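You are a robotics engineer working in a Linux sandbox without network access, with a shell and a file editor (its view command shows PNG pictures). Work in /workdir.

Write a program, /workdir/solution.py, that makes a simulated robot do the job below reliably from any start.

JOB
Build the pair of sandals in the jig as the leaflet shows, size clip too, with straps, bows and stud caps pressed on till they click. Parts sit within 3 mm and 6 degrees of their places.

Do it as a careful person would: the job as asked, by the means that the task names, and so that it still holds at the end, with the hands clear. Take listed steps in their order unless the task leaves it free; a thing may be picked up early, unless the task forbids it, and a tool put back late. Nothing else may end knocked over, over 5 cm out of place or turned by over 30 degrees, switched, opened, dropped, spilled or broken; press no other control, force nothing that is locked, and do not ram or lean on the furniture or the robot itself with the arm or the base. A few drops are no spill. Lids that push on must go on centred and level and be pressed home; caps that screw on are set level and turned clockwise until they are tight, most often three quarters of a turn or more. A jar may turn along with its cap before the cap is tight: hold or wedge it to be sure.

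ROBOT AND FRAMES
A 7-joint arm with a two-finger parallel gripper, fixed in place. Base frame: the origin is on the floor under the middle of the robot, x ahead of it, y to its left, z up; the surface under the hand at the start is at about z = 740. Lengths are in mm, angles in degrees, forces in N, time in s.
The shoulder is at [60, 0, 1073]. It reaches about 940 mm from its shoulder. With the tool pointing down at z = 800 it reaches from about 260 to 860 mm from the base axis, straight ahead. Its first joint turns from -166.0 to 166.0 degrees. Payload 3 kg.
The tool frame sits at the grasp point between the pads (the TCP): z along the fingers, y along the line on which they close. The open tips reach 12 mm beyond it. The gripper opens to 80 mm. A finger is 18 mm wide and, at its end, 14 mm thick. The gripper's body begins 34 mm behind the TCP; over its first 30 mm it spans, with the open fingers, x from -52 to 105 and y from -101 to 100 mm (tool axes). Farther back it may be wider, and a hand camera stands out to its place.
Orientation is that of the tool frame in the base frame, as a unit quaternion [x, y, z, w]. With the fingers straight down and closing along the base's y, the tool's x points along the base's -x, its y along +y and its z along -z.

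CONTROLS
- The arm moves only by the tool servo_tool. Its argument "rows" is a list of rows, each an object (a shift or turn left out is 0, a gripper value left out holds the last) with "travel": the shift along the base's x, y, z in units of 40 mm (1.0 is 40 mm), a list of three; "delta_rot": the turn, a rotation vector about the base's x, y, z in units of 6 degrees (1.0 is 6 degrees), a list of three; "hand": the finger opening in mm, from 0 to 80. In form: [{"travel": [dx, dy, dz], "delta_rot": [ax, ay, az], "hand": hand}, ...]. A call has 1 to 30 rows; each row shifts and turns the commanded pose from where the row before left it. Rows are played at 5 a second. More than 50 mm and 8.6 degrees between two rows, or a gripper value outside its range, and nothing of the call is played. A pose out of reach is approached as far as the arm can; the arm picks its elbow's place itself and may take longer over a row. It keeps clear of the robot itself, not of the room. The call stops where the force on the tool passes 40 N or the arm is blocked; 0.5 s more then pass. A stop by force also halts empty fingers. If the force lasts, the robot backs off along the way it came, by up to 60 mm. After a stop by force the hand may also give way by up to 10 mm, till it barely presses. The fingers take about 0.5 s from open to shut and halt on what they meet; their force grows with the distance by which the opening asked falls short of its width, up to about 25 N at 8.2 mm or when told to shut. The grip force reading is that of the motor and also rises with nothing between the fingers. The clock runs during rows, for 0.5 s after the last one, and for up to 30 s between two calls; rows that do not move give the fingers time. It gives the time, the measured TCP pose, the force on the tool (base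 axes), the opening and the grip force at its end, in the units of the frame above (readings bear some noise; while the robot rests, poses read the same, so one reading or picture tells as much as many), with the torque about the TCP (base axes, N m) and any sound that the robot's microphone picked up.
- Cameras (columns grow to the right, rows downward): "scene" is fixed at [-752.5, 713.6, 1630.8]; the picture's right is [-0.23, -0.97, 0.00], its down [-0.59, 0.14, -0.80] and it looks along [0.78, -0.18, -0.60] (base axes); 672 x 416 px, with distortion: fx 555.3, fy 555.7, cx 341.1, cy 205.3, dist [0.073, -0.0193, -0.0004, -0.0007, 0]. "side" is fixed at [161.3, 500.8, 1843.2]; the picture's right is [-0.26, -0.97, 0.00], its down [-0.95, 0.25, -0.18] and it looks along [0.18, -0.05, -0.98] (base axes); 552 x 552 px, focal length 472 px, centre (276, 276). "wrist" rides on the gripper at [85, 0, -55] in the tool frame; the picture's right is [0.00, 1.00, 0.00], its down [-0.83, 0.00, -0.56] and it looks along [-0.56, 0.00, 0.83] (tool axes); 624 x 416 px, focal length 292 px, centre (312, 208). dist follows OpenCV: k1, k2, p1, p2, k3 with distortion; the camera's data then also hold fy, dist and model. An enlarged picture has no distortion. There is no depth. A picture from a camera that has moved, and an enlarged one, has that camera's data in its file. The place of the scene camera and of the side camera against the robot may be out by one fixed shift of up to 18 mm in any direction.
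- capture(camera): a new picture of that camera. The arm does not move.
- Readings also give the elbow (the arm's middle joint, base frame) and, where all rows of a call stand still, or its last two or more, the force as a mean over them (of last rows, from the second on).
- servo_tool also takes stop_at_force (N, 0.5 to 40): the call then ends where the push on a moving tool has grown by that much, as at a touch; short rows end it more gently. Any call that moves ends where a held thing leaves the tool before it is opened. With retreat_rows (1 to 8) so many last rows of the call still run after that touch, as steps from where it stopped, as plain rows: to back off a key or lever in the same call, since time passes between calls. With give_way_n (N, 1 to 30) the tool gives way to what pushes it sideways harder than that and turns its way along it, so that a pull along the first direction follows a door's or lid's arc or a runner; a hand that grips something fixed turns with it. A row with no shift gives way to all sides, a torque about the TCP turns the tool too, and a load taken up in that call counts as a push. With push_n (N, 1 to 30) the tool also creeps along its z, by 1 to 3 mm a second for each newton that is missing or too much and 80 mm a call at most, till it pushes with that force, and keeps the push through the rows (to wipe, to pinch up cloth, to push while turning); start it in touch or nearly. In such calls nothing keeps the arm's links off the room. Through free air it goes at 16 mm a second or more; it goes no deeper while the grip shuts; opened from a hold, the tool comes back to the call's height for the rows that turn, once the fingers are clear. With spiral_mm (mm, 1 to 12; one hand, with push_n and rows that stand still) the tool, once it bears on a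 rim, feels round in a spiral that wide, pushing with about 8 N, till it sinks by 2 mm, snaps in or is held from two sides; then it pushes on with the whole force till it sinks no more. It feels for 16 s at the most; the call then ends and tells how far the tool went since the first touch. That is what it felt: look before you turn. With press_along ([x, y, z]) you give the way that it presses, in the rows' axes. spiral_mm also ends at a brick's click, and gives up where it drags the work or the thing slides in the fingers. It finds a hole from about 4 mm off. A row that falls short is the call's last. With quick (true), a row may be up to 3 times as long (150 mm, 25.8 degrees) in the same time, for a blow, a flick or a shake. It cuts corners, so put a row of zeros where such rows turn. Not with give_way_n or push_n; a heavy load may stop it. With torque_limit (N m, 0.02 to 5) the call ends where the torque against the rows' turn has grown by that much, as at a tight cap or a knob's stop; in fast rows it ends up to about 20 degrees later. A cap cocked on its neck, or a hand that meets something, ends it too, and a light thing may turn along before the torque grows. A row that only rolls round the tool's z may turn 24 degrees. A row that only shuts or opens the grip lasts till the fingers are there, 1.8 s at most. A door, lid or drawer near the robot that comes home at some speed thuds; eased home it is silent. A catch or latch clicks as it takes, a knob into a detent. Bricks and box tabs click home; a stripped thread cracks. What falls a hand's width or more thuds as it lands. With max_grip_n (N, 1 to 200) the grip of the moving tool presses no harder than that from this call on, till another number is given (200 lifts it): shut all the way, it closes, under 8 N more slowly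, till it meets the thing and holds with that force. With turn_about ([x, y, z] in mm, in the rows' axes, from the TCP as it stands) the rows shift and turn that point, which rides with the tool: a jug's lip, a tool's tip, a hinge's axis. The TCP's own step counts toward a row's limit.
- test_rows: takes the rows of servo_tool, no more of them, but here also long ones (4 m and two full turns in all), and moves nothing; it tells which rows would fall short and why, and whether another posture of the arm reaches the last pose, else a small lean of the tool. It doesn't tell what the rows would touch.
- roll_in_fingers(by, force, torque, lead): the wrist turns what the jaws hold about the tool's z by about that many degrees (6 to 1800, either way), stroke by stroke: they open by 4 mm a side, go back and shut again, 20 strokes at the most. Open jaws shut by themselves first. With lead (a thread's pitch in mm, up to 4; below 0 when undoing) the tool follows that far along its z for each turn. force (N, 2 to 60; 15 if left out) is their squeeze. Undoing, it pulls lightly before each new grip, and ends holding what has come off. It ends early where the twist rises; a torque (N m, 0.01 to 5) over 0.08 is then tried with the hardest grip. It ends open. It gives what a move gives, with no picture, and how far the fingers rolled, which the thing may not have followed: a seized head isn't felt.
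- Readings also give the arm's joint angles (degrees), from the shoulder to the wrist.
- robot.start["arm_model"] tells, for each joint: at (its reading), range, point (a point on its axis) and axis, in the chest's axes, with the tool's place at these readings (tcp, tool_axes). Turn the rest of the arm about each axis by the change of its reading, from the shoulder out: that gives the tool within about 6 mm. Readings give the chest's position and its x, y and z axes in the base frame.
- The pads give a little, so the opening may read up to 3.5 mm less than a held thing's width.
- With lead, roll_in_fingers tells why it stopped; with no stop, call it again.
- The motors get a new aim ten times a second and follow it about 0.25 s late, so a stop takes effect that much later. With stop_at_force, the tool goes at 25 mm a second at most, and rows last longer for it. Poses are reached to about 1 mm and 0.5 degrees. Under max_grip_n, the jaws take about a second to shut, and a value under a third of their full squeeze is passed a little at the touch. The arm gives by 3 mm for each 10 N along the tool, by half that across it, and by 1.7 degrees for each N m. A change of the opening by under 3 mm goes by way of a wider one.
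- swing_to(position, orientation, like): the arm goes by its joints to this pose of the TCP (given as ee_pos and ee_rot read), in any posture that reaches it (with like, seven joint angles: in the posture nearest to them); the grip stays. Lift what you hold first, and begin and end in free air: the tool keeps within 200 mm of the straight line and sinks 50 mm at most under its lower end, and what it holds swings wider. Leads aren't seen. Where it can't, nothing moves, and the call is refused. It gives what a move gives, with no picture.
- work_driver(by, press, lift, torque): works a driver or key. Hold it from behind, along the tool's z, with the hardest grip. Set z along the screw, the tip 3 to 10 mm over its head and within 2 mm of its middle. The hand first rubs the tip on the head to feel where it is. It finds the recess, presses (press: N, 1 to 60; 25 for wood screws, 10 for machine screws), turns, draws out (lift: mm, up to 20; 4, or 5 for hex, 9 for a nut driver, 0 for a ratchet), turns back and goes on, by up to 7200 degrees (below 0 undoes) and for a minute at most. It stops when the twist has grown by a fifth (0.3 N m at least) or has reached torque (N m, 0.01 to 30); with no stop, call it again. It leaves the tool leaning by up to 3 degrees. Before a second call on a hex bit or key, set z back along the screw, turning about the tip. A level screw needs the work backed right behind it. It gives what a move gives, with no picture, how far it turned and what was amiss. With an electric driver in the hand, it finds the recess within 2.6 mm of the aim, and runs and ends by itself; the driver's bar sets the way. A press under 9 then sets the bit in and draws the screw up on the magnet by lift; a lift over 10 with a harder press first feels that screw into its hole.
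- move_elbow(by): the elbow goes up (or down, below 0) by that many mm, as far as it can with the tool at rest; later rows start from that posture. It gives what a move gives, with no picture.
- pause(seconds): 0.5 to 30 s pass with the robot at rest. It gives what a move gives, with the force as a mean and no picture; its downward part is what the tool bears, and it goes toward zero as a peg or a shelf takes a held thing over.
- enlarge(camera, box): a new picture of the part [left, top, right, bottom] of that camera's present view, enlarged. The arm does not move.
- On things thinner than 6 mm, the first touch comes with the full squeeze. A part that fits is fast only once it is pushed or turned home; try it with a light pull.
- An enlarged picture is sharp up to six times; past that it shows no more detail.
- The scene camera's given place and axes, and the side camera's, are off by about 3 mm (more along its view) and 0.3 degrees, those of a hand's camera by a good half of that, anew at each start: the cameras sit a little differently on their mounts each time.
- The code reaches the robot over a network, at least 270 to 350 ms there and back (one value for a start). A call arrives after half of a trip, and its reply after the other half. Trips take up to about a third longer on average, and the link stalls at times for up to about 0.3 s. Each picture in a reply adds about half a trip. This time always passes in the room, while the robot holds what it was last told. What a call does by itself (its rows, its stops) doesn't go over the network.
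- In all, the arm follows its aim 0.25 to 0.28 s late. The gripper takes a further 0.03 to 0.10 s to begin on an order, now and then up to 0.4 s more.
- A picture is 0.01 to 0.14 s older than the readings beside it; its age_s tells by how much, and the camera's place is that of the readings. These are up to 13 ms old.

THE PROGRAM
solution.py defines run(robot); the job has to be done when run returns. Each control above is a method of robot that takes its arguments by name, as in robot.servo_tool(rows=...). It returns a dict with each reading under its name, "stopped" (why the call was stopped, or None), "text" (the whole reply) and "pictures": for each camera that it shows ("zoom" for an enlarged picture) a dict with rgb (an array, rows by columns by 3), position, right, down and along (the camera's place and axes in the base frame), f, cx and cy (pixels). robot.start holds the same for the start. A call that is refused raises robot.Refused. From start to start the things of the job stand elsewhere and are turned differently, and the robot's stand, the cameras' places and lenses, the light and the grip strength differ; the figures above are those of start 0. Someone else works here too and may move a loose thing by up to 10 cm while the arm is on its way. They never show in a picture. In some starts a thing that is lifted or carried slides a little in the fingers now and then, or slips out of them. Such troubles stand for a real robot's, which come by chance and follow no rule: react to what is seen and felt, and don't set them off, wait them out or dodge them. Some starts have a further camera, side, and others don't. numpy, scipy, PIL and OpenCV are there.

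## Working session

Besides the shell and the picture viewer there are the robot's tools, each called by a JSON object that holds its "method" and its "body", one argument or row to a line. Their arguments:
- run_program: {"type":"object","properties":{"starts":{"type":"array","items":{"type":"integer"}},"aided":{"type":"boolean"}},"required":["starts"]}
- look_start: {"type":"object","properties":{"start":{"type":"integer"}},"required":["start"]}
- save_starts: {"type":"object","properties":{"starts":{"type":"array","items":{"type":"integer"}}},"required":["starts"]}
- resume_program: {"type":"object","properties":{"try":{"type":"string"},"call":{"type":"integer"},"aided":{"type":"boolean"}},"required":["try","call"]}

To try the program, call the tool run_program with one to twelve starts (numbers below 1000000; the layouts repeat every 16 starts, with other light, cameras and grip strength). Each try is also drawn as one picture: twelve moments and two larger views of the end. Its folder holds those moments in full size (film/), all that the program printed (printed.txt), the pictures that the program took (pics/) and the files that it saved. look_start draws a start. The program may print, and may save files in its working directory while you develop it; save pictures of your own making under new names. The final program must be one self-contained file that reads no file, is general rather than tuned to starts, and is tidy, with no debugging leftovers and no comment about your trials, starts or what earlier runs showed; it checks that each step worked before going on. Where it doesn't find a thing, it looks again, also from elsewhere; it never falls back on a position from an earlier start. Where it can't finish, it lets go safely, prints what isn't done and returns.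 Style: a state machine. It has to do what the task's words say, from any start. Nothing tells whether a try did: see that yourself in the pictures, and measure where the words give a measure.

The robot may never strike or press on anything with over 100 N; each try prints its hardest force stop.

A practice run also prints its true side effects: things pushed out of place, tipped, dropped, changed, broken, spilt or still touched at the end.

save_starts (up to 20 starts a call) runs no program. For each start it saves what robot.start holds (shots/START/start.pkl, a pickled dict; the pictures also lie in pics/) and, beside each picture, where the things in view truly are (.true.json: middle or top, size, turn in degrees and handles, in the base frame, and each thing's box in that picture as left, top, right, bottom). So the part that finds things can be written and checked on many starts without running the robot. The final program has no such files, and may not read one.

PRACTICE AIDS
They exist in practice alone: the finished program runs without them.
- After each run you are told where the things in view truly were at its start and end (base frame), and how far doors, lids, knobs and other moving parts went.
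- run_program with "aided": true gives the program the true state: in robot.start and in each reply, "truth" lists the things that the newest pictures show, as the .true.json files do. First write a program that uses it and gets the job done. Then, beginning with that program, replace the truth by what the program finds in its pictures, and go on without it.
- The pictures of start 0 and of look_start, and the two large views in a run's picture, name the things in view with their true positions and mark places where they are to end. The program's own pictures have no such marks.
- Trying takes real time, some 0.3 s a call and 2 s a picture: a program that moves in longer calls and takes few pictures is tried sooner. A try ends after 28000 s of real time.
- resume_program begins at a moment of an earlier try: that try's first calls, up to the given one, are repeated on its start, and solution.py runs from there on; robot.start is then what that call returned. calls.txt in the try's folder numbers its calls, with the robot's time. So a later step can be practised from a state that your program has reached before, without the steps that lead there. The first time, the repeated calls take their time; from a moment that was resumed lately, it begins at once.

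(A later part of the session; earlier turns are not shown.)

```bash
cd /workdir && head -c 29000 src/c_plan.py
```

```text
# ---------------------------------------------------------------- the bench

@dataclass(eq=False)
class Part:
    shape: Shape
    frame: np.ndarray
    sure: bool = False
    clicked: bool = False
    hemmed_in: bool = False
    failures: int = 0
    twists: int = 0

    @property
    def middle(self):
        return self.shape.middle(self.frame)

    @property
    def solids(self):
        return self.shape.placed(self.frame)


def solids_of(parts):
    return [solid for part in parts for solid in part.solids]


def widen(image, cells):
    return cv2.dilate(image, cv2.getStructuringElement(cv2.MORPH_ELLIPSE, (2 * cells + 1,) * 2))


class Bench:
    """A plan of the table round the jig: where it is bare, and how high its fixtures stand."""

    CELL = 2.
    CORNER = np.array([-700., -400.])
    CELLS = (475, 700)
    WORK_HALF = 530.
    PLATE_TOP, RACK_TOP, RAIL_TOP, PEG_TOP, UNKNOWN_TOP = 7., 16., 20., 45., 110.
    LEVELS = np.array([0, PLATE_TOP, JIG_TOP, RACK_TOP, RAIL_TOP])
    LEAFLET_HALF, LEAFLET_DEPTH, LEAFLET_TOP, LEAFLET_SLOPE = 211., 260., 275., 2.2

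    def __init__(self, jig):
        self.jig, self.table = jig, jig[2, 3]
        self.to_jig = inv(jig)
        row, column = np.indices(self.CELLS, np.float32)
        self.x, self.y = column * self.CELL + self.CORNER[0], row * self.CELL + self.CORNER[1]
        self.fixed = np.where(self.y > 170, self.LEAFLET_TOP, self.UNKNOWN_TOP).astype(np.float32)
        self.bare, self.top, self.usable = np.zeros((3,) + self.CELLS, np.uint8)
        self.brink = np.zeros(self.CELLS, np.float32)  # 1 at the table's edge, 0 well away from it
        self.leaflet, self.screens, self.racks, self.rails = None, [], [], []

    def cells(self, points):
        return (apply(self.to_jig, points)[..., :2] - self.CORNER) / self.CELL

    def may_hold(self, points):
        return sample(self.usable, self.cells(points), False) > 0

    def backdrop(self, view):
        """The mask of where a picture has the table behind it."""
        coarse = np.dstack(np.meshgrid(*(np.arange(1.5, size, 4) for size in view.size)))
        mask = sample(self.top, self.cells(view.on_level(coarse, self.table)), False)
        return cv2.resize(cv2.erode(mask, np.ones((3, 3), np.uint8)), view.size, interpolation=cv2.INTER_NEAREST)

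    def bears(self, thing):
        """Whether a thing could rest so: on the table, or over something that stands on it, and not in the jig."""
        points = apply(thing.frame, thing.shape.probes[0][1])
        lift, local = thing.shape.bottom(thing.frame) - self.table, apply(self.to_jig, points)
        afloat = lift > 10 and sample(self.bare, self.cells(points), False).mean() > .8
        in_jig = ((abs(local[:, :2]).max(1) < JIG_HALF - 4) & (local[:, 2] < JIG_TOP - 6)).any()
        return -4 < lift < 75 and self.may_hold(thing.shape.middle(thing.frame)) and not afloat and not in_jig

    def under(self, frame):
        """The level pose on the table right under a pose."""
        local = self.to_jig @ frame
        return self.jig @ shift(*local[:2, 3]) @ turn(z=np.degrees(np.arctan2(local[1, 0], local[0, 0])))

    def stamp(self, heights, solids):
        for solid in solids:
            corners = self.cells(solid)
            low = np.maximum(corners.min(0).astype(int) - 1, 0)
            patch = heights[low[1]:max(int(corners[:, 1].max()) + 2, 0), low[0]:max(int(corners[:, 0].max()) + 2, 0)]
            if patch.size:
                top = np.zeros_like(patch)
                cv2.fillConvexPoly(top, cv2.convexHull(np.round((corners - low) * 16).astype(np.int32)),
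                                   float(apply(self.to_jig, solid)[:, 2].max()), shift=4)
                np.maximum(patch, top, out=patch)
        return heights

    def footprint(self, solids, cells=0):
        return widen(self.stamp(np.zeros(self.CELLS, np.float32), solids), cells) > 0

    def shown(self, views, colour, z=0., where=...):
        """How many pictures show the colour at each cell, at a height, and how many show the cell at all."""
        x, y = self.x[where], self.y[where]
        places = apply(self.jig, np.stack([x, y, np.full_like(x, z)], -1))
        shown, seen = np.zeros((2,) + x.shape, np.float32)
        for view in views:
            pixels = view.project(places)
            clear = sample(view.layer('open'), pixels, False)
            shown += clear * (sample(view.layer(colour), pixels, False) > .5)
            seen += clear
        return shown, seen

    def chart_table(self, views):
        """Finds the table's extent and the leaflet on it."""
        shown, seen = self.shown(views, 'table')
        self.bare = cv2.morphologyEx((shown > 0).astype(np.uint8), cv2.MORPH_OPEN, np.ones((3, 3), np.uint8))
        broad = cv2.morphologyEx((shown > .6 * seen).astype(np.uint8), cv2.MORPH_OPEN, np.ones((11, 11), np.uint8))
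        self.top = top = np.zeros_like(self.bare)
        if broad.any():
            cv2.fillConvexPoly(top, cv2.convexHull(cv2.findNonZero(broad)), 1)
        self.brink = np.maximum(1 - cv2.distanceTransform(top, cv2.DIST_L2, 5) / 140, 0)
        paper = (self.shown(views, 'white', 4)[0] - shown) / np.maximum(seen, 1) * widen(top, 4)
        self.chart_leaflet(paper)
        self.usable = widen(top, 2) & (True if self.leaflet is None else self.leaflet == 0)

    def chart_leaflet(self, paper):
        """Finds the leaflet, which stands like a tent, by the long edge along which paper meets the table."""
        def local(x, y, angle):
            c, s = np.cos(np.radians(angle)), np.sin(np.radians(angle))
            return c * x + s * y, c * y - s * x

        x, y = np.meshgrid(np.arange(-130, 131) * self.CELL, np.arange(-60, 61) * self.CELL)
        best = (.45, None, None)
        for angle in np.arange(-24, 24.1, 1.5):
            along, behind = local(x, y, angle)
            sheet = (abs(along) < self.LEAFLET_HALF) & (behind > 0)
            pattern = (abs(along) < self.LEAFLET_HALF + 30) * (abs(behind) < 14) * np.where(sheet, 1., -1.)
            score = cv2.filter2D(paper, -1, pattern / abs(pattern).sum(), borderType=cv2.BORDER_CONSTANT)
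            score *= (self.y > JIG_HALF) & (self.y < 330)
            if score.max() > best[0]:
                best = (score.max(), score.argmax(), angle)
        _, cell, angle = best
        if cell is None:
            return
        x, y = self.x.flat[cell], self.y.flat[cell]
        along, behind = local(self.x - x, self.y - y, angle)
        inside = (abs(along) < self.LEAFLET_HALF + 2) & (behind < self.LEAFLET_DEPTH)
        self.leaflet = (inside * np.clip((behind + 4) * self.LEAFLET_SLOPE, 0, self.LEAFLET_TOP)).astype(np.float32)
        gable = [(0, 0), (self.LEAFLET_DEPTH / 2, self.LEAFLET_TOP), (self.LEAFLET_DEPTH, 0)]
        tent = prism(gable, -self.LEAFLET_HALF, self.LEAFLET_HALF, axis=0)
        self.screens = [apply(self.jig @ shift(x, y) @ turn(z=angle), tent)]

    def chart_racks(self, parts):
        """Places the racks by the parts that are still in them: a rail on a plate for each sole, a peg by each strap."""
        for part in parts:
            lift, upright = part.frame[2, 3] - self.table, part.frame[2, 2] > .95
            place = self.under(part.shape.twin_nearest(part.frame, self.jig))
            if part.shape is INSTEP_STRAP and upright and lift < 12:
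                self.racks.append(apply(place, prism(circle(8, -84, -34), self.PEG_TOP)))
            elif part.shape.side and upright and lift > 16:
                plate = prism(oblong(56 if part.shape.name == 'midsole' else 36, 61, y=-2.7), self.PLATE_TOP)
                self.racks += [apply(place, plate), apply(place, prism(oblong(13, 46, y=-2.7), self.RAIL_TOP))]
                self.rails += [place @ shift(0, -2.7, self.RAIL_TOP) @ turn(z=angle) for angle in (0, 180)]

    def chart_fixtures(self, views, parts):
        """Gives a height to all that is neither bare table nor a part."""
        shown, seen = self.shown(views, 'cork', 12)
        wood = cv2.morphologyEx((shown > .7 * seen).astype(np.uint8), cv2.MORPH_CLOSE, np.ones((13, 13), np.uint8))
        wood &= ~self.footprint(solids_of(part for part in parts if part.shape.side) + self.racks, 5)
        wood &= ~self.footprint(JIG.placed(self.jig), 2)
        wood = cv2.morphologyEx(wood, cv2.MORPH_OPEN, np.ones((3, 3), np.uint8))
        heights = self.stamp(wood * np.float32(self.RACK_TOP), JIG.placed(self.jig) + self.racks)
        if self.leaflet is not None:
            heights = np.maximum(heights, self.leaflet)
        unknown = (self.usable > 0) & (self.bare == 0) & (widen(heights, 4) == 0) & ~self.footprint(solids_of(parts), 4)
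        unknown &= cv2.erode(self.usable, np.ones((9, 9), np.uint8)) > 0
        unknown = cv2.morphologyEx(unknown.astype(np.uint8), cv2.MORPH_OPEN, np.ones((3, 3), np.uint8)) > 0
        for z in np.arange(5, (self.LEAFLET_TOP if self.leaflet is None else self.UNKNOWN_TOP) + 10, 10):
            heights[unknown] = z
            unknown[unknown] = self.shown(views, 'table', z, unknown)[0] == 0
        self.fixed = heights

    def near_jig(self, thing):
        return abs((self.to_jig @ thing.frame)[:2, 3]).max() < JIG_HALF + 75

    def on_jig(self, part):
        return (abs(apply(self.to_jig @ part.frame, part.shape.corners)[:, :2]).max(1) < JIG_HALF - 4).any()


BODY_SKIN = skin(HAND_SOLIDS, 13)
FOREARM_SKIN = skin(FOREARM_SOLIDS, 20)
HAND_CORNERS = np.vstack(HAND_SOLIDS)
FINGER_SKIN = skin(finger_solids(0)[:2], 4.5)


class Terrain:
    """The heights of the fixtures and of some parts, and how the hand stands to them."""

    def __init__(self, bench, arm, parts, cramped=False):
        self.bench, self.arm, self.parts = bench, arm, parts
        self.exact = bench.stamp(bench.fixed.copy(), solids_of(parts))
        self.body_gap, *margins = (1, 0, 1, 6) if cramped else (4, 1, 4, 10)
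        self.tight, self.roomy, self.wide = (widen(self.exact, cells) for cells in margins)

    def cramped(self):
        """The same with the least margins, for a part that cannot be reached otherwise."""
        return Terrain(self.bench, self.arm, self.parts, cramped=True)

    def depth(self, heights, frames, points):
        """How deep the deepest of the points lies under the surface, for each frame."""
        depths = [np.zeros(0)]
        for first in range(0, len(frames), 200):
            local = apply(self.bench.to_jig @ frames[first:first + 200], points)
            cells = (local[..., :2] - Bench.CORNER) / Bench.CELL
            depths.append((sample(heights, cells, False) - local[..., 2]).max(1))
        return np.concatenate(depths)

    @staticmethod
    def fingers(*openings):
        return np.vstack(mirrored([FINGER_SKIN + (0, opening / 2, 0) for opening in openings], (1, -1, 1)))

    def forearm_depth(self, tools):
        return self.depth(self.wide, self.arm.posture(tools).wrist, FOREARM_SKIN)

    def lift_to_clear(self, tools, openings, gap):
        """How far each tool pose must rise for the fingers to work freely, and for them to have room to spare."""
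        fingers = self.fingers(*openings)
        body = np.maximum(self.depth(self.roomy, tools, BODY_SKIN), self.forearm_depth(tools)) + self.body_gap
        return (np.maximum(self.depth(self.tight, tools, fingers) + gap, body),
                np.maximum(self.depth(self.roomy, tools, fingers) + gap, body + 6))

    def lift_to_grip(self, tools, hold):
        return self.lift_to_clear(tools, (hold.width + hold.leeway, hold.opening + 1), hold.gap)

    def lift_to_pass(self, tools, load=None):
        """How far each tool pose must rise to pass well over everything."""
        points = [BODY_SKIN, self.fingers(10, 45, 80)] + ([] if load is None else [load])
        depth = self.depth(np.maximum(self.wide, 38), tools, np.vstack(points))
        return np.maximum(depth, self.forearm_depth(tools)) + 18

    def route(self, start, end, load):
        """Tool poses that keep a load away from where it would be lost if it fell: the straps, the table's edge."""
        bench, middle = self.bench, load.mean(0)
        sandals = np.clip((90 - abs(bench.x)) / 30, 0, 1) * np.clip((125 - abs(bench.y + 25)) / 30, 0, 1)
        hazard = .1 + sandals * ((sandals * self.exact).max() > 45) + bench.brink ** 4
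        bends = [[]] + [apply(bench.jig, [(x, y, 0), (next_x, y, 0)])
                        for x, next_x, y in zip(*grid(range(-110, 111, 55), range(-110, 111, 55), (-160, 115)))]
        tracks = [even_steps([apply(start, middle), *corners, apply(end, middle)], 8) for corners in bends]
        for track in sorted(tracks, key=lambda track: sample(hazard, bench.cells(track)).sum()):
            path = self.arm.sweep(start, end, len(track) / 2.3)
            offsets = even_steps(track, count=len(path)) - apply(path, middle)
            path = pose(offsets * (1, 1, 0)) @ path
            if np.isfinite(self.arm.strain(path[1:-1])).all():
                return path
        return self.arm.sweep(start, end)

    def hides(self, point, eyes):
        """Whether something stands between a point and each eye."""
        rays = point + unit(eyes - point)[:, None] * np.arange(8, 160, 4.)[:, None]
        return (sample(self.exact, self.bench.cells(rays), False) > rays[..., 2] - self.bench.table).any(1)

    def ways_out(self, shape, frame):
        """Level shifts that would slide a part to where there is more room, the best first."""
        bench = self.bench
        heading, length = np.meshgrid(np.arange(0, 360, 15), np.arange(4, 49, 4), indexing='ij')
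        ways = (turn(z=heading) @ shift(length))[..., :3, 3]
        points = ways[..., None, :] + apply(frame, shape.skin)
        cells = bench.cells(points)
        jammed = np.clip(sample(self.exact, cells, False) + bench.table - points[..., 2], 0, 4).mean(-1)
        clutter = cv2.GaussianBlur(np.where(bench.usable, np.minimum(self.exact, 80), 80), (0, 0), 14)
        reach = norm((shape.middle(frame) + ways - self.arm.shoulder)[..., :2], axis=-1)
        costs = (40 * np.maximum.accumulate(jammed - np.minimum.accumulate(jammed, 1), 1) + 10 * jammed
                 + sample(clutter, cells).mean(-1) + .03 * np.maximum(abs(reach - 560) - 70, 0))
        good = (length >= 16) & bench.may_hold(points).all(-1)
        return ways[good][np.argsort(costs[good])]

    def free_spots(self, radius):
        """Places on the bare table, in easy reach, with room round them."""
        bench = self.bench
        room = cv2.distanceTransform(bench.usable & (self.exact == 0), cv2.DIST_L2, 5) * Bench.CELL
        base = apply(bench.to_jig, self.arm.shoulder)
        reach = np.hypot(bench.x - base[0], bench.y - base[1])
        merit = np.minimum(room, radius + 35) - .2 * np.maximum(abs(reach - 560) - 70, 0) - .02 * abs(bench.x)
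        merit -= .5 * np.maximum(180 - np.maximum(abs(bench.x), abs(bench.y)), 0) + 15 * bench.brink
        merit[(room < min(radius, 38) + 6) | (abs(bench.x) > 430)] = -np.inf
        spots = []
        while len(spots) < 8 and np.isfinite(merit.max()):
            x, y = bench.x.flat[merit.argmax()], bench.y.flat[merit.argmax()]
            spots.append(apply(bench.jig, (x, y, 0)))
            merit[np.hypot(bench.x - x, bench.y - y) < 90] = -np.inf
        return spots


# ---------------------------------------------------------------- reach and grips

Posture = namedtuple('Posture', 'wrist span flex twist roll')


class Arm:
    """Which tool poses the arm takes with ease, elbow up and wrist not flipped."""

    UPPER, FORE, WRIST_OFFSET, HAND = 326.6, 392.8, 88., 207.

    def __init__(self, start):
        model = start['arm_model']
        self.shoulder = np.array(start['chest position']) + np.array(model['point'][0]) @ np.array(start['chest axes'])
        self.roll_range = np.array(model['range'][6])

    def bearing(self, point):
        offset = point - self.shoulder
        return np.degrees(np.arctan2(offset[..., 1], offset[..., 0]))

    def polar(self, tools):
        """Bearing, radius, height, lean about two level axes, and the spin within the wrist's range."""
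        place = tools[..., :3, 3]
        bearing = self.bearing(place)
        local = turn(z=-bearing) @ tools
        lean_x, lean_y, _ = np.moveaxis(tipping(-UP, local[..., :3, 2]), -1, 0)
        level = turn(-lean_x, -lean_y) @ local
        spin = wrap(np.degrees(np.arctan2(-level[..., 1, 0], -level[..., 0, 0])), -180 - self.roll_range.mean())
        return np.array([bearing, norm((place - self.shoulder)[..., :2], axis=-1), place[..., 2], lean_x, lean_y, spin])

    def posture(self, tools):
        """For each pose: the frame of the forearm's end, its distance from the shoulder and the wrist's angles."""
        axis, back = tools[..., :3, 2], -tools[..., :3, 0]
        flange = tools[..., :3, 3] - self.HAND * axis - self.shoulder
        forearm = outward = unit(flange * (1, 1, 0))
        for _ in range(4):
            hinge = unit(np.cross(forearm, axis))
            hinge = hinge * np.sign(dot(hinge, np.cross(UP, outward)))[..., None]
            offset = np.cross(axis, hinge)
            wrist = flange - self.WRIST_OFFSET * offset
            span, outward = norm(wrist, axis=-1), unit(wrist * (1, 1, 0))
            bend = np.arccos(np.clip((self.FORE ** 2 + span ** 2 - self.UPPER ** 2) / (2 * self.FORE * span), -1, 1))
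            slope = (np.arcsin(wrist[..., 2] / span) - bend - np.radians(12.1))[..., None]
            forearm = outward * np.cos(slope) + UP * np.sin(slope)
        flex = np.degrees(np.arctan2(dot(forearm, offset), dot(forearm, axis)))
        twist = np.degrees(np.arccos(np.clip(dot(hinge, np.cross(UP, outward)), -1, 1)))
        roll = np.degrees(np.arctan2(dot(np.cross(offset, back), axis), dot(offset, back)))
        frame = pose(wrist + self.shoulder, np.stack([forearm, hinge, np.cross(forearm, hinge)], -1))
        return Posture(frame, span, flex, twist, roll)

    def strain(self, tools):
        """A cost for each pose; infinite where it is out of reach."""
        wrist, span, flex, twist, roll = self.posture(tools)
        spin, middle = self.polar(tools)[5], self.roll_range.mean()
        roll = wrap(roll, -spin - 180)
        spare = np.ptp(self.roll_range) / 2 - np.maximum(abs(roll - middle), abs(spin + middle))
        possible = ((span < 716) & (norm(wrist[..., :2, 3] - self.shoulder[:2], axis=-1) > 180)
                    & (norm(tools[..., :2, 3], axis=-1) > 280) & (flex > 8) & (flex < 165) & (twist < 80) & (spare > 12))
        cost = ((np.maximum(span - 680, 0) / 14) ** 2 + (twist / 60) ** 2 + (np.maximum(25 - flex, 0) / 8) ** 2
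                + (np.maximum(40 - spare, 0) / 14) ** 2 + abs(roll) / 120)
        return np.where(possible, cost, np.inf)

    def sweep(self, start, end, least_steps=0):
        """Poses from one to the other, round the shoulder, rolling the way that the wrist allows."""
        ends = self.polar(start), self.polar(end)
        change = ends[1] - ends[0]
        change[0] = wrap(change[0])
        length = norm([np.radians(change[0]) * max(ends[0][1], ends[1][1]), change[1], change[2]])
        angle = abs(change[0] + change[5]) + norm(change[3:5])
        share = np.linspace(0, 1, int(max(length / 36, angle / 7, least_steps)) + 2)
        bearing, radius, z, lean_x, lean_y, spin = (ends[0] + np.outer(share, change)).T
        return (shift(*self.shoulder[:2]) @ turn(z=bearing) @ shift(radius, 0, z) @ turn(lean_x, lean_y)
                @ turn(z=spin) @ DOWN)


def way_out(tools):
    """The direction nearest to straight up in which the fingers can leave what lies between them."""
    closing = tools[..., :3, 1]
    return unit(UP - closing * closing[..., 2:])


def lean_cost(tools):
    lean = 180 - tilt(tools)
    return np.where((lean < 72) & (abs(tools[..., 2, 1]) < .7), (lean / 25) ** 2, np.inf)


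Grip = namedtuple('Grip', 'cost hold tool grasp')
Grip.__doc__ = 'A way to pick a part: the tool pose in the base frame, and in the frame of the part.'
Laying = namedtuple('Laying', 'cost stop grip tool')
Laying.__doc__ = 'A way to lay a part down: the number of its resting pose, the grip, and the tool pose to let go at.'


class Planner:
    """Chooses how to grip a part so that it can be seated, at once or after laying it down."""

    DETOUR = 14.

    def __init__(self, terrain, shape, seat, accept):
        self.arm, self.terrain, self.shape, self.seat, self.accept = terrain.arm, terrain, shape, seat, accept
        self.overtravel = shift(z=0 if shape.side else -2)
        self.numbers, flip, pitch, aside = grid(range(len(shape.holds)), (0, 180), range(-180, 180, 5),
                                                (0, -4, 4, -6, 6))
        self.firm = np.array([hold.seats for hold in shape.holds])[self.numbers] & (abs(aside) < 5)
        holds = np.array([hold.frame for hold in shape.holds])[self.numbers]
        self.grasps = holds @ turn(z=flip) @ DOWN @ turn(y=pitch) @ shift(aside, 0, -4)

    def cramped(self):
        return Planner(self.terrain.cramped(), self.shape, self.seat, self.accept)

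    @cached_property
    def seating(self):
        """The costs, grasps and holds with which the part can be pressed home."""
        numbers = self.numbers[self.firm]
        costs, _, grasps = self.fit(self.overtravel @ self.seat, self.grasps[self.firm], numbers)
        able = np.isfinite(costs)
        return costs[able], grasps[able], numbers[able]

    def fit(self, frame, grasps, numbers):
        """Backs each grasp off till the hand is free of its surroundings; gives costs, tool poses and grasps."""
        twins = (frame @ self.shape.twins)[:, None]
        tools = twins @ grasps
        costs = self.arm.strain(tools) + lean_cost(tools)
        for number, hold in enumerate(self.shape.holds):
            chosen = np.isfinite(costs) & (numbers == number)
            some = tools[chosen]
            lift, comfort = (np.maximum(need, 0) for need in self.terrain.lift_to_grip(some, hold))
            way = way_out(some)
            tools[chosen] = pose(way * (lift / way[:, 2])[:, None]) @ some
            costs[chosen] += np.where(lift < 14, .02 * lift ** 2 + .5 * np.minimum(comfort - lift, 6), np.inf)
        best = costs.argmin(0), np.arange(len(grasps))
        return costs[best], tools[best], (inv(twins) @ tools)[best]

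    def firmness(self, grasp, hold, askew):
        """The cost of a grasp in itself: off the middle of the pads, or with the part in the hand's way."""
        x, _, z = apply(inv(grasp), hold.point)
        z += abs(hold.axis @ grasp[:3, 2]) * hold.width / 2
        points = apply(inv(grasp), self.shape.skin)
        across, aside, ahead = abs(points[:, 0]), abs(points[:, 1]), points[:, 2]
        gap = hold.opening / 2 - 2 if askew or hold.skew else hold.width / 2 + 1.5
        in_way = (across < 10) & (ahead < 12.5) & (aside > gap) & (aside < hold.opening / 2 + 19)
        in_way |= (across < 55) & (ahead < -31)
        if z > 11.2 or abs(x) > 7.5 or in_way.any():
            return np.inf
        return hold.cost + .1 * (x ** 2 + (z - 4) ** 2)

    def grips(self, frame, extra, grasps, numbers, askew=False):
        costs, tools, grasps = self.fit(frame, grasps, numbers)
        holds = [self.shape.holds[number] for number in numbers]
        grips = [Grip(cost + self.firmness(grasp, hold, askew), hold, tool, grasp)
                 for cost, tool, grasp, hold in zip(costs + extra, tools, grasps, holds) if np.isfinite(cost)]
        return sorted((grip for grip in grips if np.isfinite(grip.cost)), key=lambda grip: grip.cost)

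    def direct_grips(self, frame):
        return self.grips(frame, *self.seating)

    def any_grips(self, frame):
        """Grips that lift the part at all; askew only if there are hardly any others."""
        grips = self.grips(frame, 0, self.grasps, self.numbers)
        for number, hold in enumerate(self.shape.holds if len(grips) < 8 else []):
            own, up = self.numbers == number, frame[2, :3]
            listing = tipping(hold.axis, unit(hold.axis - up * (up @ hold.axis)))
            skew = max(hold.skew, min(40, 180 / len(self.shape.twins)) * self.shape.small)
            swings = [unit(listing) * angle for angle in np.unique(np.minimum(norm(listing), (6, 12, 18)))]
            swings += [up * angle for angle in np.arange(-skew, skew + 1, 5 if self.shape.small else 10)]
            for swing in (swing for swing in swings if norm(swing) > 1):
                askew = about(hold.point, turn(*swing))
                found = self.grips(frame, norm(swing) / 4, askew @ self.grasps[own], self.numbers[own], askew=True)
                grips += [grip._replace(grasp=inv(askew) @ grip.grasp) for grip in found]
        return sorted(grips, key=lambda grip: grip.cost)

    def pressing_costs(self, tools, hold, slack):
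        """The costs of tool poses that have the part in its seat; infinite where the hand lacks room to press."""
        lift, comfort = self.terrain.lift_to_grip(self.overtravel @ tools, hold)
        return np.where(lift > slack, np.inf, self.arm.strain(tools) + lean_cost(tools) + .5 * np.clip(comfort, 0, 6))

    def seated_tool(self, grasp, hold, slack):
        """The easiest tool pose that has the part in its seat, or None."""
        tools = self.seat @ self.shape.twins @ grasp
        costs = self.pressing_costs(tools, hold, slack)
        return next((tools[k] for k in np.argsort(costs)[:4] if np.isfinite(costs[k]) and self.accept(tools[k])), None)

    @cached_property
    def stops(self):
        """All the ways in which the part could lie on a free piece of table or a free rail."""
        shape, bench = self.shape, self.terrain.bench
        places = [pose(spot) @ turn(z=heading) for spot in self.terrain.free_spots(shape.radius)
                  for heading in range(0, 360, 20)]
        places += [rail @ turn(z=heading) for rail in bench.rails for heading in shape.perches]
        rests = pose(-np.c_[shape.middle(shape.rests)[:, :2], shape.bottom(shape.rests)]) @ shape.rests
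        frames = (np.reshape(places, (-1, 1, 4, 4)) @ rests).reshape(-1, 4, 4)
        return frames[(self.terrain.depth(self.terrain.roomy, frames, shape.skin) < 1)
                      & bench.may_hold(apply(frames, shape.probes[0][1])).all(1)]

    def ways_to_lay(self, grips):
        """The ways to lay the part down from any of the grips, the cheapest first."""
        shape, stops, bench = self.shape, self.stops, self.terrain.bench
        twins = shape.twins[::max(1, len(shape.twins) // 4)]
        stages, places = shape.stage(stops), shape.middle(stops)
        stop_costs = 30 * stages + 12 * sample(bench.brink, bench.cells(places))
        ways = []
        for grip in grips[::len(grips) // 50 + 1]:
            for error in range(-56, 57, 14):
                tools = stops[:, None] @ twins @ grip.grasp @ turn(y=error)
                stop, twin = np.nonzero((tools[..., 2, 2] < -.3) & (shape.basins[stages] >= abs(error))[:, None])
                tools = tools[stop, twin]
                tools = shift(z=shape.bottom(stops[stop]) - shape.bottom(tools @ inv(grip.grasp))) @ tools
                costs = grip.cost + self.arm.strain(tools) + lean_cost(tools) + abs(error) / 2 + stop_costs[stop]
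                costs += norm(places[stop] - grip.tool[:3, 3], axis=1) / 150
                good = np.isfinite(costs) & (apply(tools, HAND_CORNERS)[..., 2].min(1) > bench.table + 2)
                ways += map(Laying, costs[good], stop[good], [grip] * good.sum(), tools[good])
        return sorted(ways, key=lambda way: way.cost)[:3000]

    def best_way(self, ways, onward_cost, most_stops=200):
        """The way of laying down that is cheapest together with what must follow it, or None."""
        best, onward = None, {}
        for way in ways:
            if best and way.cost + 4 >= best.cost or len(onward) >= most_stops:
                break
            lift = self.terrain.lift_to_grip(way.tool[None], way.grip.hold)[0][0]
            if lift > 3:
                continue
            if way.stop not in onward:
                onward[way.stop] = onward_cost(self.stops[way.stop])
            cost = way.cost + onward[way.stop]
            if cost < (best.cost - 1 if best else np.inf) and self.accept(way.tool) and self.accept(way.grip.tool):
                best = way._replace(cost=cost, tool=shift(z=max(lift - way.grip.hold.gap, 0)) @ way.tool)
        return best

    def lay_down(self, grips, frame, anyhow=True):
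        """How to lay a part that lay so where it can be picked for its seat, or else a stage nearer to that.

        If it must go down anyhow: where it can be brought to that next, or else wherever it is easiest.
        """
        def progress(stop):
            direct = self.direct_grips(stop)
            return direct[0].cost if direct else 60 if self.shape.stage(stop) < self.shape.stage(frame) else np.inf

        def prospect(stop):
            return 0 if self.lay_down(self.any_grips(stop), stop, anyhow=False) e
```

```bash
cd /workdir && tail -c +29001 src/c_plan.py; cat src/d_hand.py
```

```text
lse np.inf

        ways = self.ways_to_lay(grips)
        best = self.best_way(ways, progress)
        if best or not anyhow:
            return best
        return self.best_way(ways[::7], prospect, 40) or self.best_way(ways, lambda stop: 0)

    def choose(self, frame, to_seat):
        """The grip for a part that lies so, and whether it goes to its seat in that grip."""
        direct = self.direct_grips(frame)[:8] if to_seat else []
        direct = next((grip for grip in direct if self.accept(grip.tool)
                       and self.seated_tool(grip.grasp, grip.hold, .5) is not None), None)
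        if direct and direct.cost < self.DETOUR + 8:
            return direct, True
        detour = self.lay_down(self.any_grips(frame), frame, anyhow=not direct)
        if not (direct or detour):
            detour = self.lay_down(self.cramped().any_grips(frame), frame)
        if detour and (not direct or detour.cost + self.DETOUR <= direct.cost):
            return detour.grip, False
        return direct, True

    def shove(self, frame):
        """A tool pose that has the shut fingertips on top of the part, and a way to slide it; or None."""
        shape, points = self.shape, apply(frame, self.shape.skin)
        spots = spread_out(points * (1, 1, 0), 30)
        spots[:, 2] = np.where(norm((points - spots[:, None])[..., :2], axis=-1) < 8, points[:, 2], 0).max(1)
        spot, spin, pitch = grid(range(len(spots)), range(0, 360, 15), range(-48, 49, 12))
        tools = pose(spots[spot], self.terrain.bench.jig[:3, :3]) @ turn(z=spin) @ DOWN
        tools = tools @ turn(y=pitch) @ shift(8 * np.sign(pitch), 0, -TIP)
        off_centre = norm((spots - shape.middle(frame))[spot, :2], axis=1) / shape.radius
        costs = self.arm.strain(tools) + lean_cost(tools) + 8 * off_centre
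        for way in self.terrain.ways_out(shape, frame)[:40:3]:
            able = np.isfinite(costs + self.arm.strain(pose(way) @ tools))
            for share in (0, .5, 1):
                able[able] = self.terrain.lift_to_clear(pose(share * way) @ tools[able], [2], 1)[0] < 0
            for tool in tools[able][np.argsort(costs[able])[:3]]:
                if self.accept(tool):
                    return tool, way
        return None

# ---------------------------------------------------------------- the hand

class Trouble(Exception):
    """A move did not go as it should."""


class Blocked(Trouble):
    """The hand, or what it holds, came down on something."""


class Hand:
    """Moves the tool and takes pictures; poses are kept in the frame of the hand camera's readings."""

    STILL = {'travel': [0, 0, 0]}
    GIVE = np.array([.15, .15, .4])  # mm for each newton
    WIND_UP = 5.  # degrees by which arm, pads and work together give for each N m

    def __init__(self, robot):
        self.robot, self.eye, self.arm = robot, Eye(), Arm(robot.start)
        self.offset, self.twist, self.pictures = np.zeros(3), np.zeros(3), 0
        self.held_width, self.snaps, self.pops, self.popped_at = None, 0, 0, np.zeros(3)
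        self.note(robot.start)
        self.lens = self.register(robot.start['pictures']['wrist'])

    def note(self, reading):
        self.reading, self.opening = reading, reading['grip_width']
        self.measured = pose(reading['ee_pos'], Rotation.from_quat(reading['ee_rot']).as_matrix())
        self.frame = pose(self.offset) @ about(self.measured[:3, 3], turn(*self.twist)) @ self.measured

    def listen(self, reply):
        """Counts the parts that are heard to click home and to come loose."""
        sounds = str(reply.get('heard'))
        self.snaps += sounds.count('snap')
        self.pops += sounds.count('pop')
        if 'pop' in sounds:
            self.popped_at = self.frame[:3, 3]
        return reply

    def register(self, picture):
        view = View(picture, self.eye, self.opening)
        self.pictures += 1
        gain = max(1 / self.pictures, .12)
        self.offset += gain * (view.tool[:3, 3] - self.measured[:3, 3] - self.offset)
        self.twist += gain * (turn_between(self.measured, view.tool) - self.twist)
        self.frame = view.tool
        return view

    def look(self, point=None, radius=None):
        """A picture; of just the surroundings of a point, if one is given."""
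        size = self.lens.size
        middle, half = size / 2, size / 2
        if point is not None:
            local = apply(inv(self.frame @ CAMERA @ self.eye.mount), point)
            depth = max(local[2], 20)
            half = half * np.clip(self.lens.focal * radius * norm(local) / depth ** 2 / half[1], 1 / 6, 1)
            middle = np.clip(local[:2] / depth * self.lens.focal + self.lens.middle, half, size - half)
        frame = np.round(np.r_[middle - half, middle + half]).astype(int).tolist()
        return self.register(self.listen(self.robot.enlarge(camera='wrist', box=frame))['pictures']['zoom'])

    def play(self, rows, **options):
        self.note(self.listen(self.robot.servo_tool(rows=rows, **options)))
        if self.held_width and self.opening < .5 * self.held_width:
            self.held_width = None
            raise Trouble('the part slipped from the fingers')
        return self.reading['stopped']

    def rows(self, frames):
        """Rows from the present pose through the frames, in whole millimetres as the arm takes them."""
        frames = np.array([self.frame, *frames])
        steps = np.diff(np.round(frames[:, :3, 3] - frames[0, :3, 3]), axis=0)
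        return [{'travel': (step / 40).tolist(), 'delta_rot': (angle / 6).tolist()}
                for step, angle in zip(steps, turn_between(frames[:-1], frames[1:]))]

    def follow(self, corners, step=38., guard=None):
        """Goes straight from pose to pose. With a guard, tells whether that much force ended the move."""
        frames = [self.frame]
        for corner in corners:
            start = frames[-1]
            travel, angle = corner[:3, 3] - start[:3, 3], turn_between(start, corner)
            count = int(np.ceil(max(norm(travel) / step, norm(angle) / 7.5, 1)))
            share = np.arange(1, count + 1)[:, None] / count
            frames += list(pose(share * travel) @ about(start[:3, 3], turn(*(share * angle).T)) @ start)
        frames = frames[1:] + frames[-1:]
        for first in range(0, len(frames), 30):
            if not self.near(frames[first], 46, 8.5):
                raise Trouble('the arm fell short')
            if self.play(self.rows(frames[first:first + 30]), **({'stop_at_force': guard} if guard else {})):
                if guard:
                    return True
                self.play([self.STILL] * 2)
                raise Trouble('the arm was stopped')
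        return False

    def near(self, goal, distance, angle):
        return (abs(goal[:3, 3] - self.frame[:3, 3]).max() < distance
                and abs(turn_between(self.frame, goal)).max() < angle)

    def settle(self, goal):
        """Comes as near to a pose close by as the arm's steps allow."""
        for attempt in range(3):
            if self.near(goal, .55 + .12 * attempt, .3 + .08 * attempt):
                break
            self.follow([goal], 10)
        if not self.near(goal, 2, 1.5):
            raise Trouble('the arm fell short')

    def travel(self, goal, terrain, load=None):
        """Goes up, over everything and down to the goal."""
        path = self.arm.sweep(self.frame, goal) if load is None else terrain.route(self.frame, goal, load)
        floor = path[:, 2, 3] + terrain.lift_to_pass(path, load)
        line = np.linspace(max(path[0, 2, 3], floor[0]), max(path[-1, 2, 3], floor[-1]), len(path))
        heights = np.maximum(line, ndimage.maximum_filter1d(floor, 3))
        path[:, 2, 3] = np.minimum(np.maximum.accumulate(heights), np.maximum.accumulate(heights[::-1])[::-1])
        rise = [path[0]] * 2 if path[0, 2, 3] > self.frame[2, 3] + 1 else []
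        self.follow([*rise, *path[1:]], 38 if load is None else 20)
        if not self.near(path[-1], 12, 6):
            raise Trouble('the arm fell short')
        self.raise_elbow()
        if path[-1, 2, 3] > goal[2, 3] + 1 and self.follow([goal], 5, guard=6):
            raise Blocked('something is in the way')

    def raise_elbow(self):
        """Brings the elbow back up if it has wandered to one side."""
        sideways = unit(np.cross(UP, self.arm.posture(self.frame).wrist[:3, 3] - self.arm.shoulder))
        if abs(sideways @ (self.reading['elbow'] - self.arm.shoulder)) > 90:
            self.note(self.listen(self.robot.move_elbow(by=100)))

    def close_in(self, goal):
        """Creeps to a pose close by, and tells whether it got there before meeting anything."""
        for _ in range(3):
            if self.follow([goal], 1, guard=5) or self.near(goal, 1.3, 1):
                break
        return self.near(goal, 2.2, 1.5)

    def can_reach(self, goal):
        """Asks the robot whether it gets to the goal by way of a pose above it."""
        path = self.arm.sweep(shift(z=max(goal[2, 3] + 70 - self.frame[2, 3], 0)) @ self.frame, shift(z=70) @ goal)
        path = path[np.unique(np.linspace(0, len(path) - 1, 12).astype(int))]
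        try:
            return 'would fall short' not in self.robot.test_rows(rows=self.rows([*path, goal]))
        except self.robot.Refused:
            return False

    def spread(self, opening):
        self.held_width = None
        if abs(opening - self.opening) > 3:
            self.play([{'hand': float(opening)}, self.STILL])

    def pinch(self, width):
        """Shuts the fingers and tells whether something of that width is between them."""
        self.play([{'hand': 0}, self.STILL, self.STILL])
        self.held_width = width if -4 < self.opening - width < 2.5 else None
        return bool(self.held_width)

    def at_height(self, z):
        return shift(z=z - self.frame[2, 3]) @ self.frame

    def push(self, force, circling=False):
        """Pushes down evenly, if need be circling till the part sinks, then takes the push off."""
        options = {'spiral_mm': 3, 'stop_at_force': 20} if circling else {}
        self.play([self.STILL] * (3 if circling else 6), push_n=force, press_along=[0, 0, -1], **options)
        felt = np.array(self.reading['wrist_force'])
        if norm(felt) > 3:
            self.play([{'travel': (felt * self.GIVE / 40).tolist()}, self.STILL])

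    def drag(self, way, force):
        """Bears down on something and draws it along."""
        strokes = self.rows(pose(np.linspace(0, way, 4 + int(norm(way) / 4))) @ self.frame)
        self.play([self.STILL] * 2 + strokes + [self.STILL] * 2, push_n=force, press_along=[0, 0, -1], stop_at_force=12)

    def rise(self, height, step=12., guard=None):
        return self.follow([pose(way_out(self.frame) * height) @ self.frame], step, guard)

    def aiming(self, camera, bearing, pitch):
        """Tool poses that put the camera at a place; a pitch of 34 degrees has it look straight down."""
        tools = turn(z=bearing) @ DOWN @ turn(y=pitch)
        return pose(camera - apply(tools, CAMERA[:3, 3])) @ tools

    def within_reach(self, tool):
        """The pose, drawn toward easy reach as far as is needed."""
        offset = (tool[:3, 3] - self.arm.shoulder) * (1, 1, 0)
        tools = pose(np.outer(np.linspace(0, 1, 30), 500 * unit(offset) - offset)) @ tool
        return tools[np.argmax(self.arm.strain(tools) < 4)]

    def viewpoints(self, point, radius, count, terrain, variant=0):
        """Tool poses that show a point well, from directions as different as can be."""
        distance = 165 + .8 * radius + 15 * (variant % 3)
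        around, slant, pitch, spin = grid(np.arange(0, 360, 30) + 11 * variant, (12, 24, 36, 46), (-12, 0, 15, 30),
                                          (-70, -35, 0, 35, 70))
        bearing = self.arm.bearing(point)
        sights = (turn(z=bearing + around) @ turn(y=slant))[:, :3, 2]
        tools = self.aiming(point + distance * sights, bearing + spin, pitch)
        x, y, z = apply(inv(tools @ CAMERA), point).T
        margin = radius / distance
        costs = self.arm.strain(tools) + ((slant - 34) / 10) ** 2 + abs(spin) / 50 + pitch ** 2 / 900
        good = np.isfinite(costs) & (abs(x / z) < 1 - margin) & (y / z > margin - .68) & (y / z < .25 - .7 * margin)
        good[good] = terrain.lift_to_pass(tools[good]) < 0
        tools, sights = tools[good], sights[good]
        costs = costs[good] + 6 * terrain.hides(point, point + distance * sights)
        chosen = []
        for _ in range(min(count, len(tools))):
            last = chosen[-1] if chosen else self.frame
            best = np.argmin(costs + norm(turn_between(tools, last), axis=1) / 60)
            chosen.append(tools[best])
            costs = costs + 14 * np.exp(-(norm(sights - sights[best], axis=1) / .7) ** 2)
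        return chosen
```

```bash
cd /workdir && sed -n 1,330p src/e_machine.py
```

```text
# ---------------------------------------------------------------- the state machine

class State(Enum):
    FIND_JIG = auto()
    CALIBRATE = auto()
    SURVEY = auto()
    CHOOSE = auto()
    LOCATE = auto()
    PICK = auto()
    SHOVE = auto()
    LAY_DOWN = auto()
    CARRY = auto()
    INSERT = auto()
    VERIFY = auto()
    PRESS_HOME = auto()
    STRAIGHTEN = auto()
    RECENTRE = auto()
    RECOVER = auto()
    PARK = auto()
    DONE = auto()


def describe(step):
    return f"{'left' if step.side == LEFT else 'right'} {step.shape.name}"


def report(*words):
    print(*words)


class Builder:
    """One method for each state; each does its work and gives the next state."""

    TABLE = 740.
    GOOD_FIT, FAIR_FIT = .45, .35
    TRIES_PER_STEP = 18
    CALIBRATION_VIEWS = ((0, 30, 0, 400), (-70, 5, 24, 300), (-60, 34, -22, 260), (0, 0, -26, 280), (0, 5, 26, 280),
                         (0, 30, 0, 240), (75, 34, 22, 260), (80, 5, -24, 300), (150, 30, 0, 330))
    NUDGES = ((0, 0), (0, 0), (0, 1.3), (0, -1.3), (1.3, 0), (-1.3, 0), (0, 0))

    def __init__(self, robot):
        self.robot, self.hand = robot, Hand(robot)
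        self.bench = None
        self.loose, self.built, self.misses, self.unchecked = [], {}, [], []
        self.part = self.sighted = self.hold = self.pinched = self.in_hand = None
        self.to_seat = False
        self.tries = self.surveys = self.troubles = self.most_built = self.unheard = 0

    def run(self, state):
        while state is not State.DONE:
            try:
                state = getattr(self, state.name.lower())()
            except (Trouble, self.robot.Refused) as trouble:
                report(f'{state.name.lower()}: {trouble}')
                self.troubles += 1
                state = State.DONE if state is State.PARK else State.RECOVER if self.troubles < 40 else State.PARK
        left = [describe(step) for step in STEPS if (step.shape, step.side) not in self.built]
        if self.unheard + self.clicks_owed > 0:
            left.append('a part sits in its place but was not heard to click')
        report('Not done: ' + ', '.join(left) if left else 'Both sandals are built.')

    # ------------------------------------------------------------ what is known

    @property
    def step(self):
        return next((step for step in STEPS if (step.shape, step.side) not in self.built), None)

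    @property
    def clicking(self):
        """The steps done so far whose parts click home."""
        return [step for step in STEPS if step.clicks and (step.shape, step.side) in self.built]

    @property
    def clicks_owed(self):
        """How many of the parts that stand in their places are, by ear, not fast."""
        return len(self.clicking) - self.hand.snaps + self.hand.pops - self.unheard

    @property
    def swivelled(self):
        """The steps whose bows stand askew and are worth another try."""
        return [step for step in self.clicking
                if step.shape is BOW and abs(self.swivel(step)) > 3 and self.built[BOW, step.side].twists < 5]

    def swivel(self, step):
        """How far a built part is turned from its seat about the upright."""
        frame = self.built[step.shape, step.side].frame
        return turn_between(step.shape.twin_nearest(self.seat(step), frame), frame)[2]

    def seat(self, step):
        """Where a step's part belongs, by the last sight of the part that takes it."""
        if step.host is JIG:
            return self.bench.jig @ step.seat
        if (step.host, step.side) in self.built:
            return self.built[step.host, step.side].frame @ step.seat
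        return self.seat(next(s for s in STEPS if s.shape is step.host and s.side == step.side)) @ step.seat

    def is_seated(self, step, frame):
        """Whether a step's part, lying so, is in its place. A stack of soles has some play in its pocket."""
        seat = self.seat(step)
        distance, angle = step.shape.apart(frame, seat)
        if step.shape is BOW:
            return distance < 3 and tilt(inv(seat) @ frame) < 8
        if not step.shape.side:
            return distance < 3 and angle < 8 if step.clicks else distance < 2 and angle < 5
        ends = apply(inv(seat) @ frame, [(0, -PIN_Y, 0), (0, PIN_Y, 0)])
        level = ends[:, 2].max() < 2 and np.ptp(ends[:, 2]) < 1.1
        return level and norm(ends.mean(0)[:2]) < (2.2 if step.host is JIG else 4.5) and angle < 4

    def terrain(self, without=None):
        parts = [part for part in [*self.loose, *self.built.values()] if part is not without]
        return Terrain(self.bench, self.hand.arm, parts)

    def planner(self):
        shape = self.part.shape
        step = min((step for step in STEPS if step.shape is shape), key=lambda step: (shape, step.side) in self.built)
        return Planner(self.terrain(self.part), shape, self.seat(step), self.hand.can_reach)

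    def lookalikes(self, part):
        """The other parts that a part's outline could be mixed up with."""
        return [other for other in [*self.loose, *self.built.values()]
                if other is not part and other.shape.colour == part.shape.colour]

    def views_of(self, point, radius, count, part=None):
        hand, terrain, views = self.hand, self.terrain(), []
        for tool in hand.viewpoints(point, radius, count, self.terrain(part), self.tries - 1):
            hand.travel(tool, terrain)
            hand.spread(80)
            views.append(hand.look(point, radius))
        return views

    # ------------------------------------------------------------ getting to know the bench

    def find_jig(self):
        hand = self.hand
        first = hand.arm.bearing(hand.frame[:3, 3])
        hand.spread(80)
        hand.rise(max(self.TABLE + 380 - hand.frame[2, 3], 1), 38)
        views = []
        for bearing in first + np.array([0, 35, -35, 70, -70, 105, -105]):
            camera = hand.arm.shoulder * (1, 1, 0) + apply(turn(z=bearing), (450, 0, self.TABLE + 500))
            hand.follow(hand.arm.sweep(hand.frame, hand.aiming(camera, bearing, 18))[1:])
            views.append(hand.look())
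            pixels = np.vstack([view.rgb[view.layer('open') > 0][::7] for view in views])
            bright = cv2.threshold(pixels[:, 0].copy(), 0, 1, cv2.THRESH_OTSU)[0]
            hand.eye.table_colour = np.median(pixels[pixels[:, 0] > bright], axis=0)
            match = find_jig(views[-1], self.TABLE)
            if match and match.score > .6 and sample(views[-1].layer('open'), views[-1].project(match.frame[:3, 3])):
                self.bench = Bench(match.frame)
                return State.CALIBRATE
        self.tries += 1
        return State.FIND_JIG if self.tries < 2 else State.PARK

    def calibrate(self):
        hand, jig, terrain, views = self.hand, self.bench.jig, self.terrain(), []
        middle = apply(jig, (0, 0, JIG_TOP))
        bearing = hand.arm.bearing(middle)
        for spin, pitch, aside, distance in self.CALIBRATION_VIEWS:
            sight = apply(turn(z=bearing + spin) @ DOWN @ turn(y=pitch + 10 - 34) @ turn(x=aside), UP)
            hand.travel(hand.within_reach(hand.aiming(middle - distance * sight, bearing + spin, pitch)), terrain)
            views.append(hand.look(middle, 150 if views else 400))
        strips = apply(jig, np.column_stack(grid(range(-90, 91, 4), [*range(-200, -120, 4), *range(120, 160, 4)], 0)))
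        pixels = views[0].project(strips)
        pixels = pixels[sample(views[0].layer('open'), pixels, False) > 0]
        hand.eye.table_colour = np.median(sample(views[0].rgb, pixels), axis=0)
        jig = calibrate(hand.eye, jig, views)
        if refine(JIG, jig, views, LEVEL, 1).score < .6:
            hand.eye.mount, self.bench = np.eye(4), None
            raise Trouble('the jig does not fit its pictures')
        self.bench = Bench(jig)
        return State.SURVEY

    def survey(self):
        """Looks over the whole bench, from other places each time, and lists the loose parts."""
        hand, bench, terrain, views = self.hand, self.bench, self.terrain(), []
        dx, dy, height = [(0, 0, 330), (40, -35, 350), (-45, 25, 310)][self.surveys % 3]
        stations = [(-330, -170, 20), (-110, -200, 20), (110, -150, 20), (330, -200, 20),
                    (420, 100, 15), (280, 20, 10), (110, -20, 10), (-90, 40, 10), (-250, 110, 15), (-380, -10, 10)]
        for x, y, pitch in stations:
            tool = hand.aiming(np.array([x + dx, y + dy, height]), 90, pitch)
            hand.travel(hand.within_reach(bench.jig @ tool), terrain)
            hand.spread(80)
            views.append(hand.look())
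        self.surveys += 1
        self.tries += 1
        bench.chart_table(views)
        self.loose = [part for family in FAMILIES for part in self.take_stock(family, views)]
        if self.surveys == 1:
            bench.chart_racks(self.loose)
        bench.chart_fixtures(views, [*self.loose, *self.built.values()])
        return State.CHOOSE

    def take_stock(self, family, views):
        """The loose parts of a family: those that still lie as they did, and the best matches for the others."""
        wanted = sum(step.shape in family and (step.shape, step.side) not in self.built for step in STEPS)
        built = [part for part in self.built.values() if part.shape in family]
        search = Search(views, self.bench, built)
        parts = [part for part in self.loose if part.shape in family and search.confirms(part)]
        for most_doubt in (-.6, np.inf):
            search = Search(views, self.bench, built + parts)
            matches = sorted(search.find(family, parts), key=self.doubt) if len(parts) < wanted else []
            parts += [Part(match.shape, match.frame, hemmed_in=match.shape.small and self.bench.near_jig(match))
                      for match in matches[:wanted - len(parts)] if self.doubt(match) < most_doubt]
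        return parts

    def doubt(self, match):
        """A match counts for less far from the jig, and where a close look has found nothing."""
        middle = match.shape.middle(match.frame)
        remoteness = max(norm(middle - self.bench.jig[:3, 3]) - 430, 0) / 600
        return remoteness + .2 * sum(norm(middle - miss) < 20 for miss in self.misses) - match.score

    # ------------------------------------------------------------ picking

    def choose(self):
        """Takes the next step's part, after any that is in the way or that the sandals would shut in."""
        step, sighted, self.sighted = self.step, self.sighted, None
        if self.unchecked:
            return State.VERIFY
        if self.swivelled:
            return State.STRAIGHTEN
        if self.clicks_owed > 0:
            return State.PRESS_HOME
        self.unheard += self.clicks_owed
        if step is None or self.tries > self.TRIES_PER_STEP:
            return State.PARK
        kin = [part for part in self.loose
               if part.shape is step.shape or part.shape in family_of(step.shape) and not part.sure]
        if not kin:
            return State.SURVEY
        wanted = min(kin, key=lambda part: (part.failures + 1.5 * (part.shape is not step.shape), part is not sighted,
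                                            norm(part.middle - self.seat(step)[:3, 3])))
        if wanted is sighted and self.is_seated(step, wanted.frame) and wanted.failures < 2:
            self.loose.remove(wanted)
            self.count_in(wanted, clicked=False)
            return State.VERIFY
        in_way = [part for part in self.loose if part is not wanted and part.failures < 4
                  and (self.bench.on_jig(part) or wanted.failures > 1 and self.crowds(part, wanted)
                       or part.hemmed_in and step.shape is TOE_STRAP)]
        self.to_seat = not in_way
        self.part = in_way[0] if in_way else wanted
        return State.PICK if self.part is sighted else State.LOCATE

    @staticmethod
    def crowds(part, other):
        return not part.shape.side and norm(part.middle - other.middle) < part.shape.radius + other.shape.radius + 25

    def locate(self):
        """Looks at the chosen part closely, to learn what it is and just how it lies."""
        part = self.part
        self.tries += 1
        views = self.views_of(part.middle, part.shape.radius + 14, 3, part)
        match = Search(views, self.bench, self.lookalikes(part)).identify(part)
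        distance, angle = match.shape.apart(match.frame, part.frame)
        as_before = match.shape is part.shape and distance < 3 and angle < 10
        if match.score < (self.FAIR_FIT if as_before else self.GOOD_FIT):
            report(f'The {part.shape.name} is not where it was seen.')
            self.loose.remove(part)
            self.misses.append(part.middle)
            return State.SURVEY
        self.sighted = part if norm(match.shape.middle(match.frame) - part.middle) < 10 else None
        part.shape, part.frame, part.sure = match.shape, match.frame, True
        if part.hemmed_in:
            finished = Terrain(self.bench, self.hand.arm, [Part(step.shape, self.seat(step)) for step in STEPS])
            part.hemmed_in = len(Planner(finished, part.shape, None, None).any_grips(part.frame)) < 4
        return State.CHOOSE

    def pick(self):
        hand, part, shape = self.hand, self.part, self.part.shape
        grip, self.to_seat = self.planner().choose(part.frame, self.to_seat)
        part.failures += 1
        if grip is None or part.failures % 4 == 0:
            report(f'There is no way to grip the {shape.name} as it lies.')
            return State.SHOVE if part.failures > 1 else State.CHOOSE
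        if not self.take_hold(grip):
            return State.CHOOSE
        self.loose.remove(part)
        if hand.rise(16, 3, guard=14):
            hand.spread(grip.hold.opening)
            raise Trouble('the part does not come free')
        return State.CARRY if self.to_seat else State.LAY_DOWN

    def take_hold(self, grip):
        """Pinches the chosen part, unless a last look from just above shows that it has moved."""
        hand, part, shape = self.hand, self.part, self.part.shape
        self.hold, way = grip.hold, way_out(grip.tool)
        tips = apply(grip.tool, Terrain.fingers(grip.hold.opening))[:, 2].min()
        above = pose(way * (apply(part.frame, shape.corners)[:, 2].max() + 8 - tips) / way[2])
        hand.spread(grip.hold.opening)
        hand.travel(above @ grip.tool, self.terrain())
        hand.settle(above @ grip.tool)
        view = hand.look(part.middle, shape.radius + 10)
        clear = Search([view], self.bench, self.lookalikes(part)).clear(view)
        if refine(shape, part.frame, [view], [.3] * 6, 1, [clear]).score < .25:
            report(f'The {shape.name} has moved.')
            return False
        if hand.follow([pose(way * 3) @ grip.tool], 4, guard=6) or not hand.close_in(grip.tool):
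            raise Trouble('the fingers met something')
        if not hand.pinch(grip.hold.width):
            hand.spread(grip.hold.opening)
            raise Trouble('the fingers did not get the part')
        self.pinched = self.in_hand = self.centred(inv(hand.frame) @ grip.tool @ inv(grip.grasp))
        return True

    def shove(self):
        """Slides a part that cannot be gripped to where there is more room."""
        planner = self.planner()
        plan = planner.shove(self.part.frame) or planner.cramped().shove(self.part.frame)
        if plan:
            tool, way = plan
            if self.touch(tool, 2):
                self.hand.drag(way, 3)
                self.part.frame = pose((self.hand.frame - tool)[:3, 3] * (1, 1, 0)) @ self.part.frame
            self.hand.rise(30)
        return State.CHOOSE

    def centred(self, in_hand):
        """A part's pose in the tool frame once the pads have squared and centred it."""
        axis = in_hand[:3, :3] @ self.hold.axis
        point = apply(in_hand, self.hold.point)
        return shift(y=-point[1]) @ about(point, turn(*tipping(axis, np.array([0, np.sign(axis[1]), 0])))) @ in_hand

    def measure_in_hand(self):
        """Looks how the part sits between the fingers; it may have slid or swung since the last look."""
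        hand, shape = self.hand, self.part.shape
        view = hand.look(shape.middle(hand.frame @ self.in_hand), shape.radius + 8)
        clear = [view.clear_of(solids_of(self.lookalikes(self.part)), fingers=not shape.small)]

        def fit(in_hand, spread, reach):
            return refine(shape, view.tool @ in_hand, [view], spread, reach, clear, view.tool[:3, :3])
```

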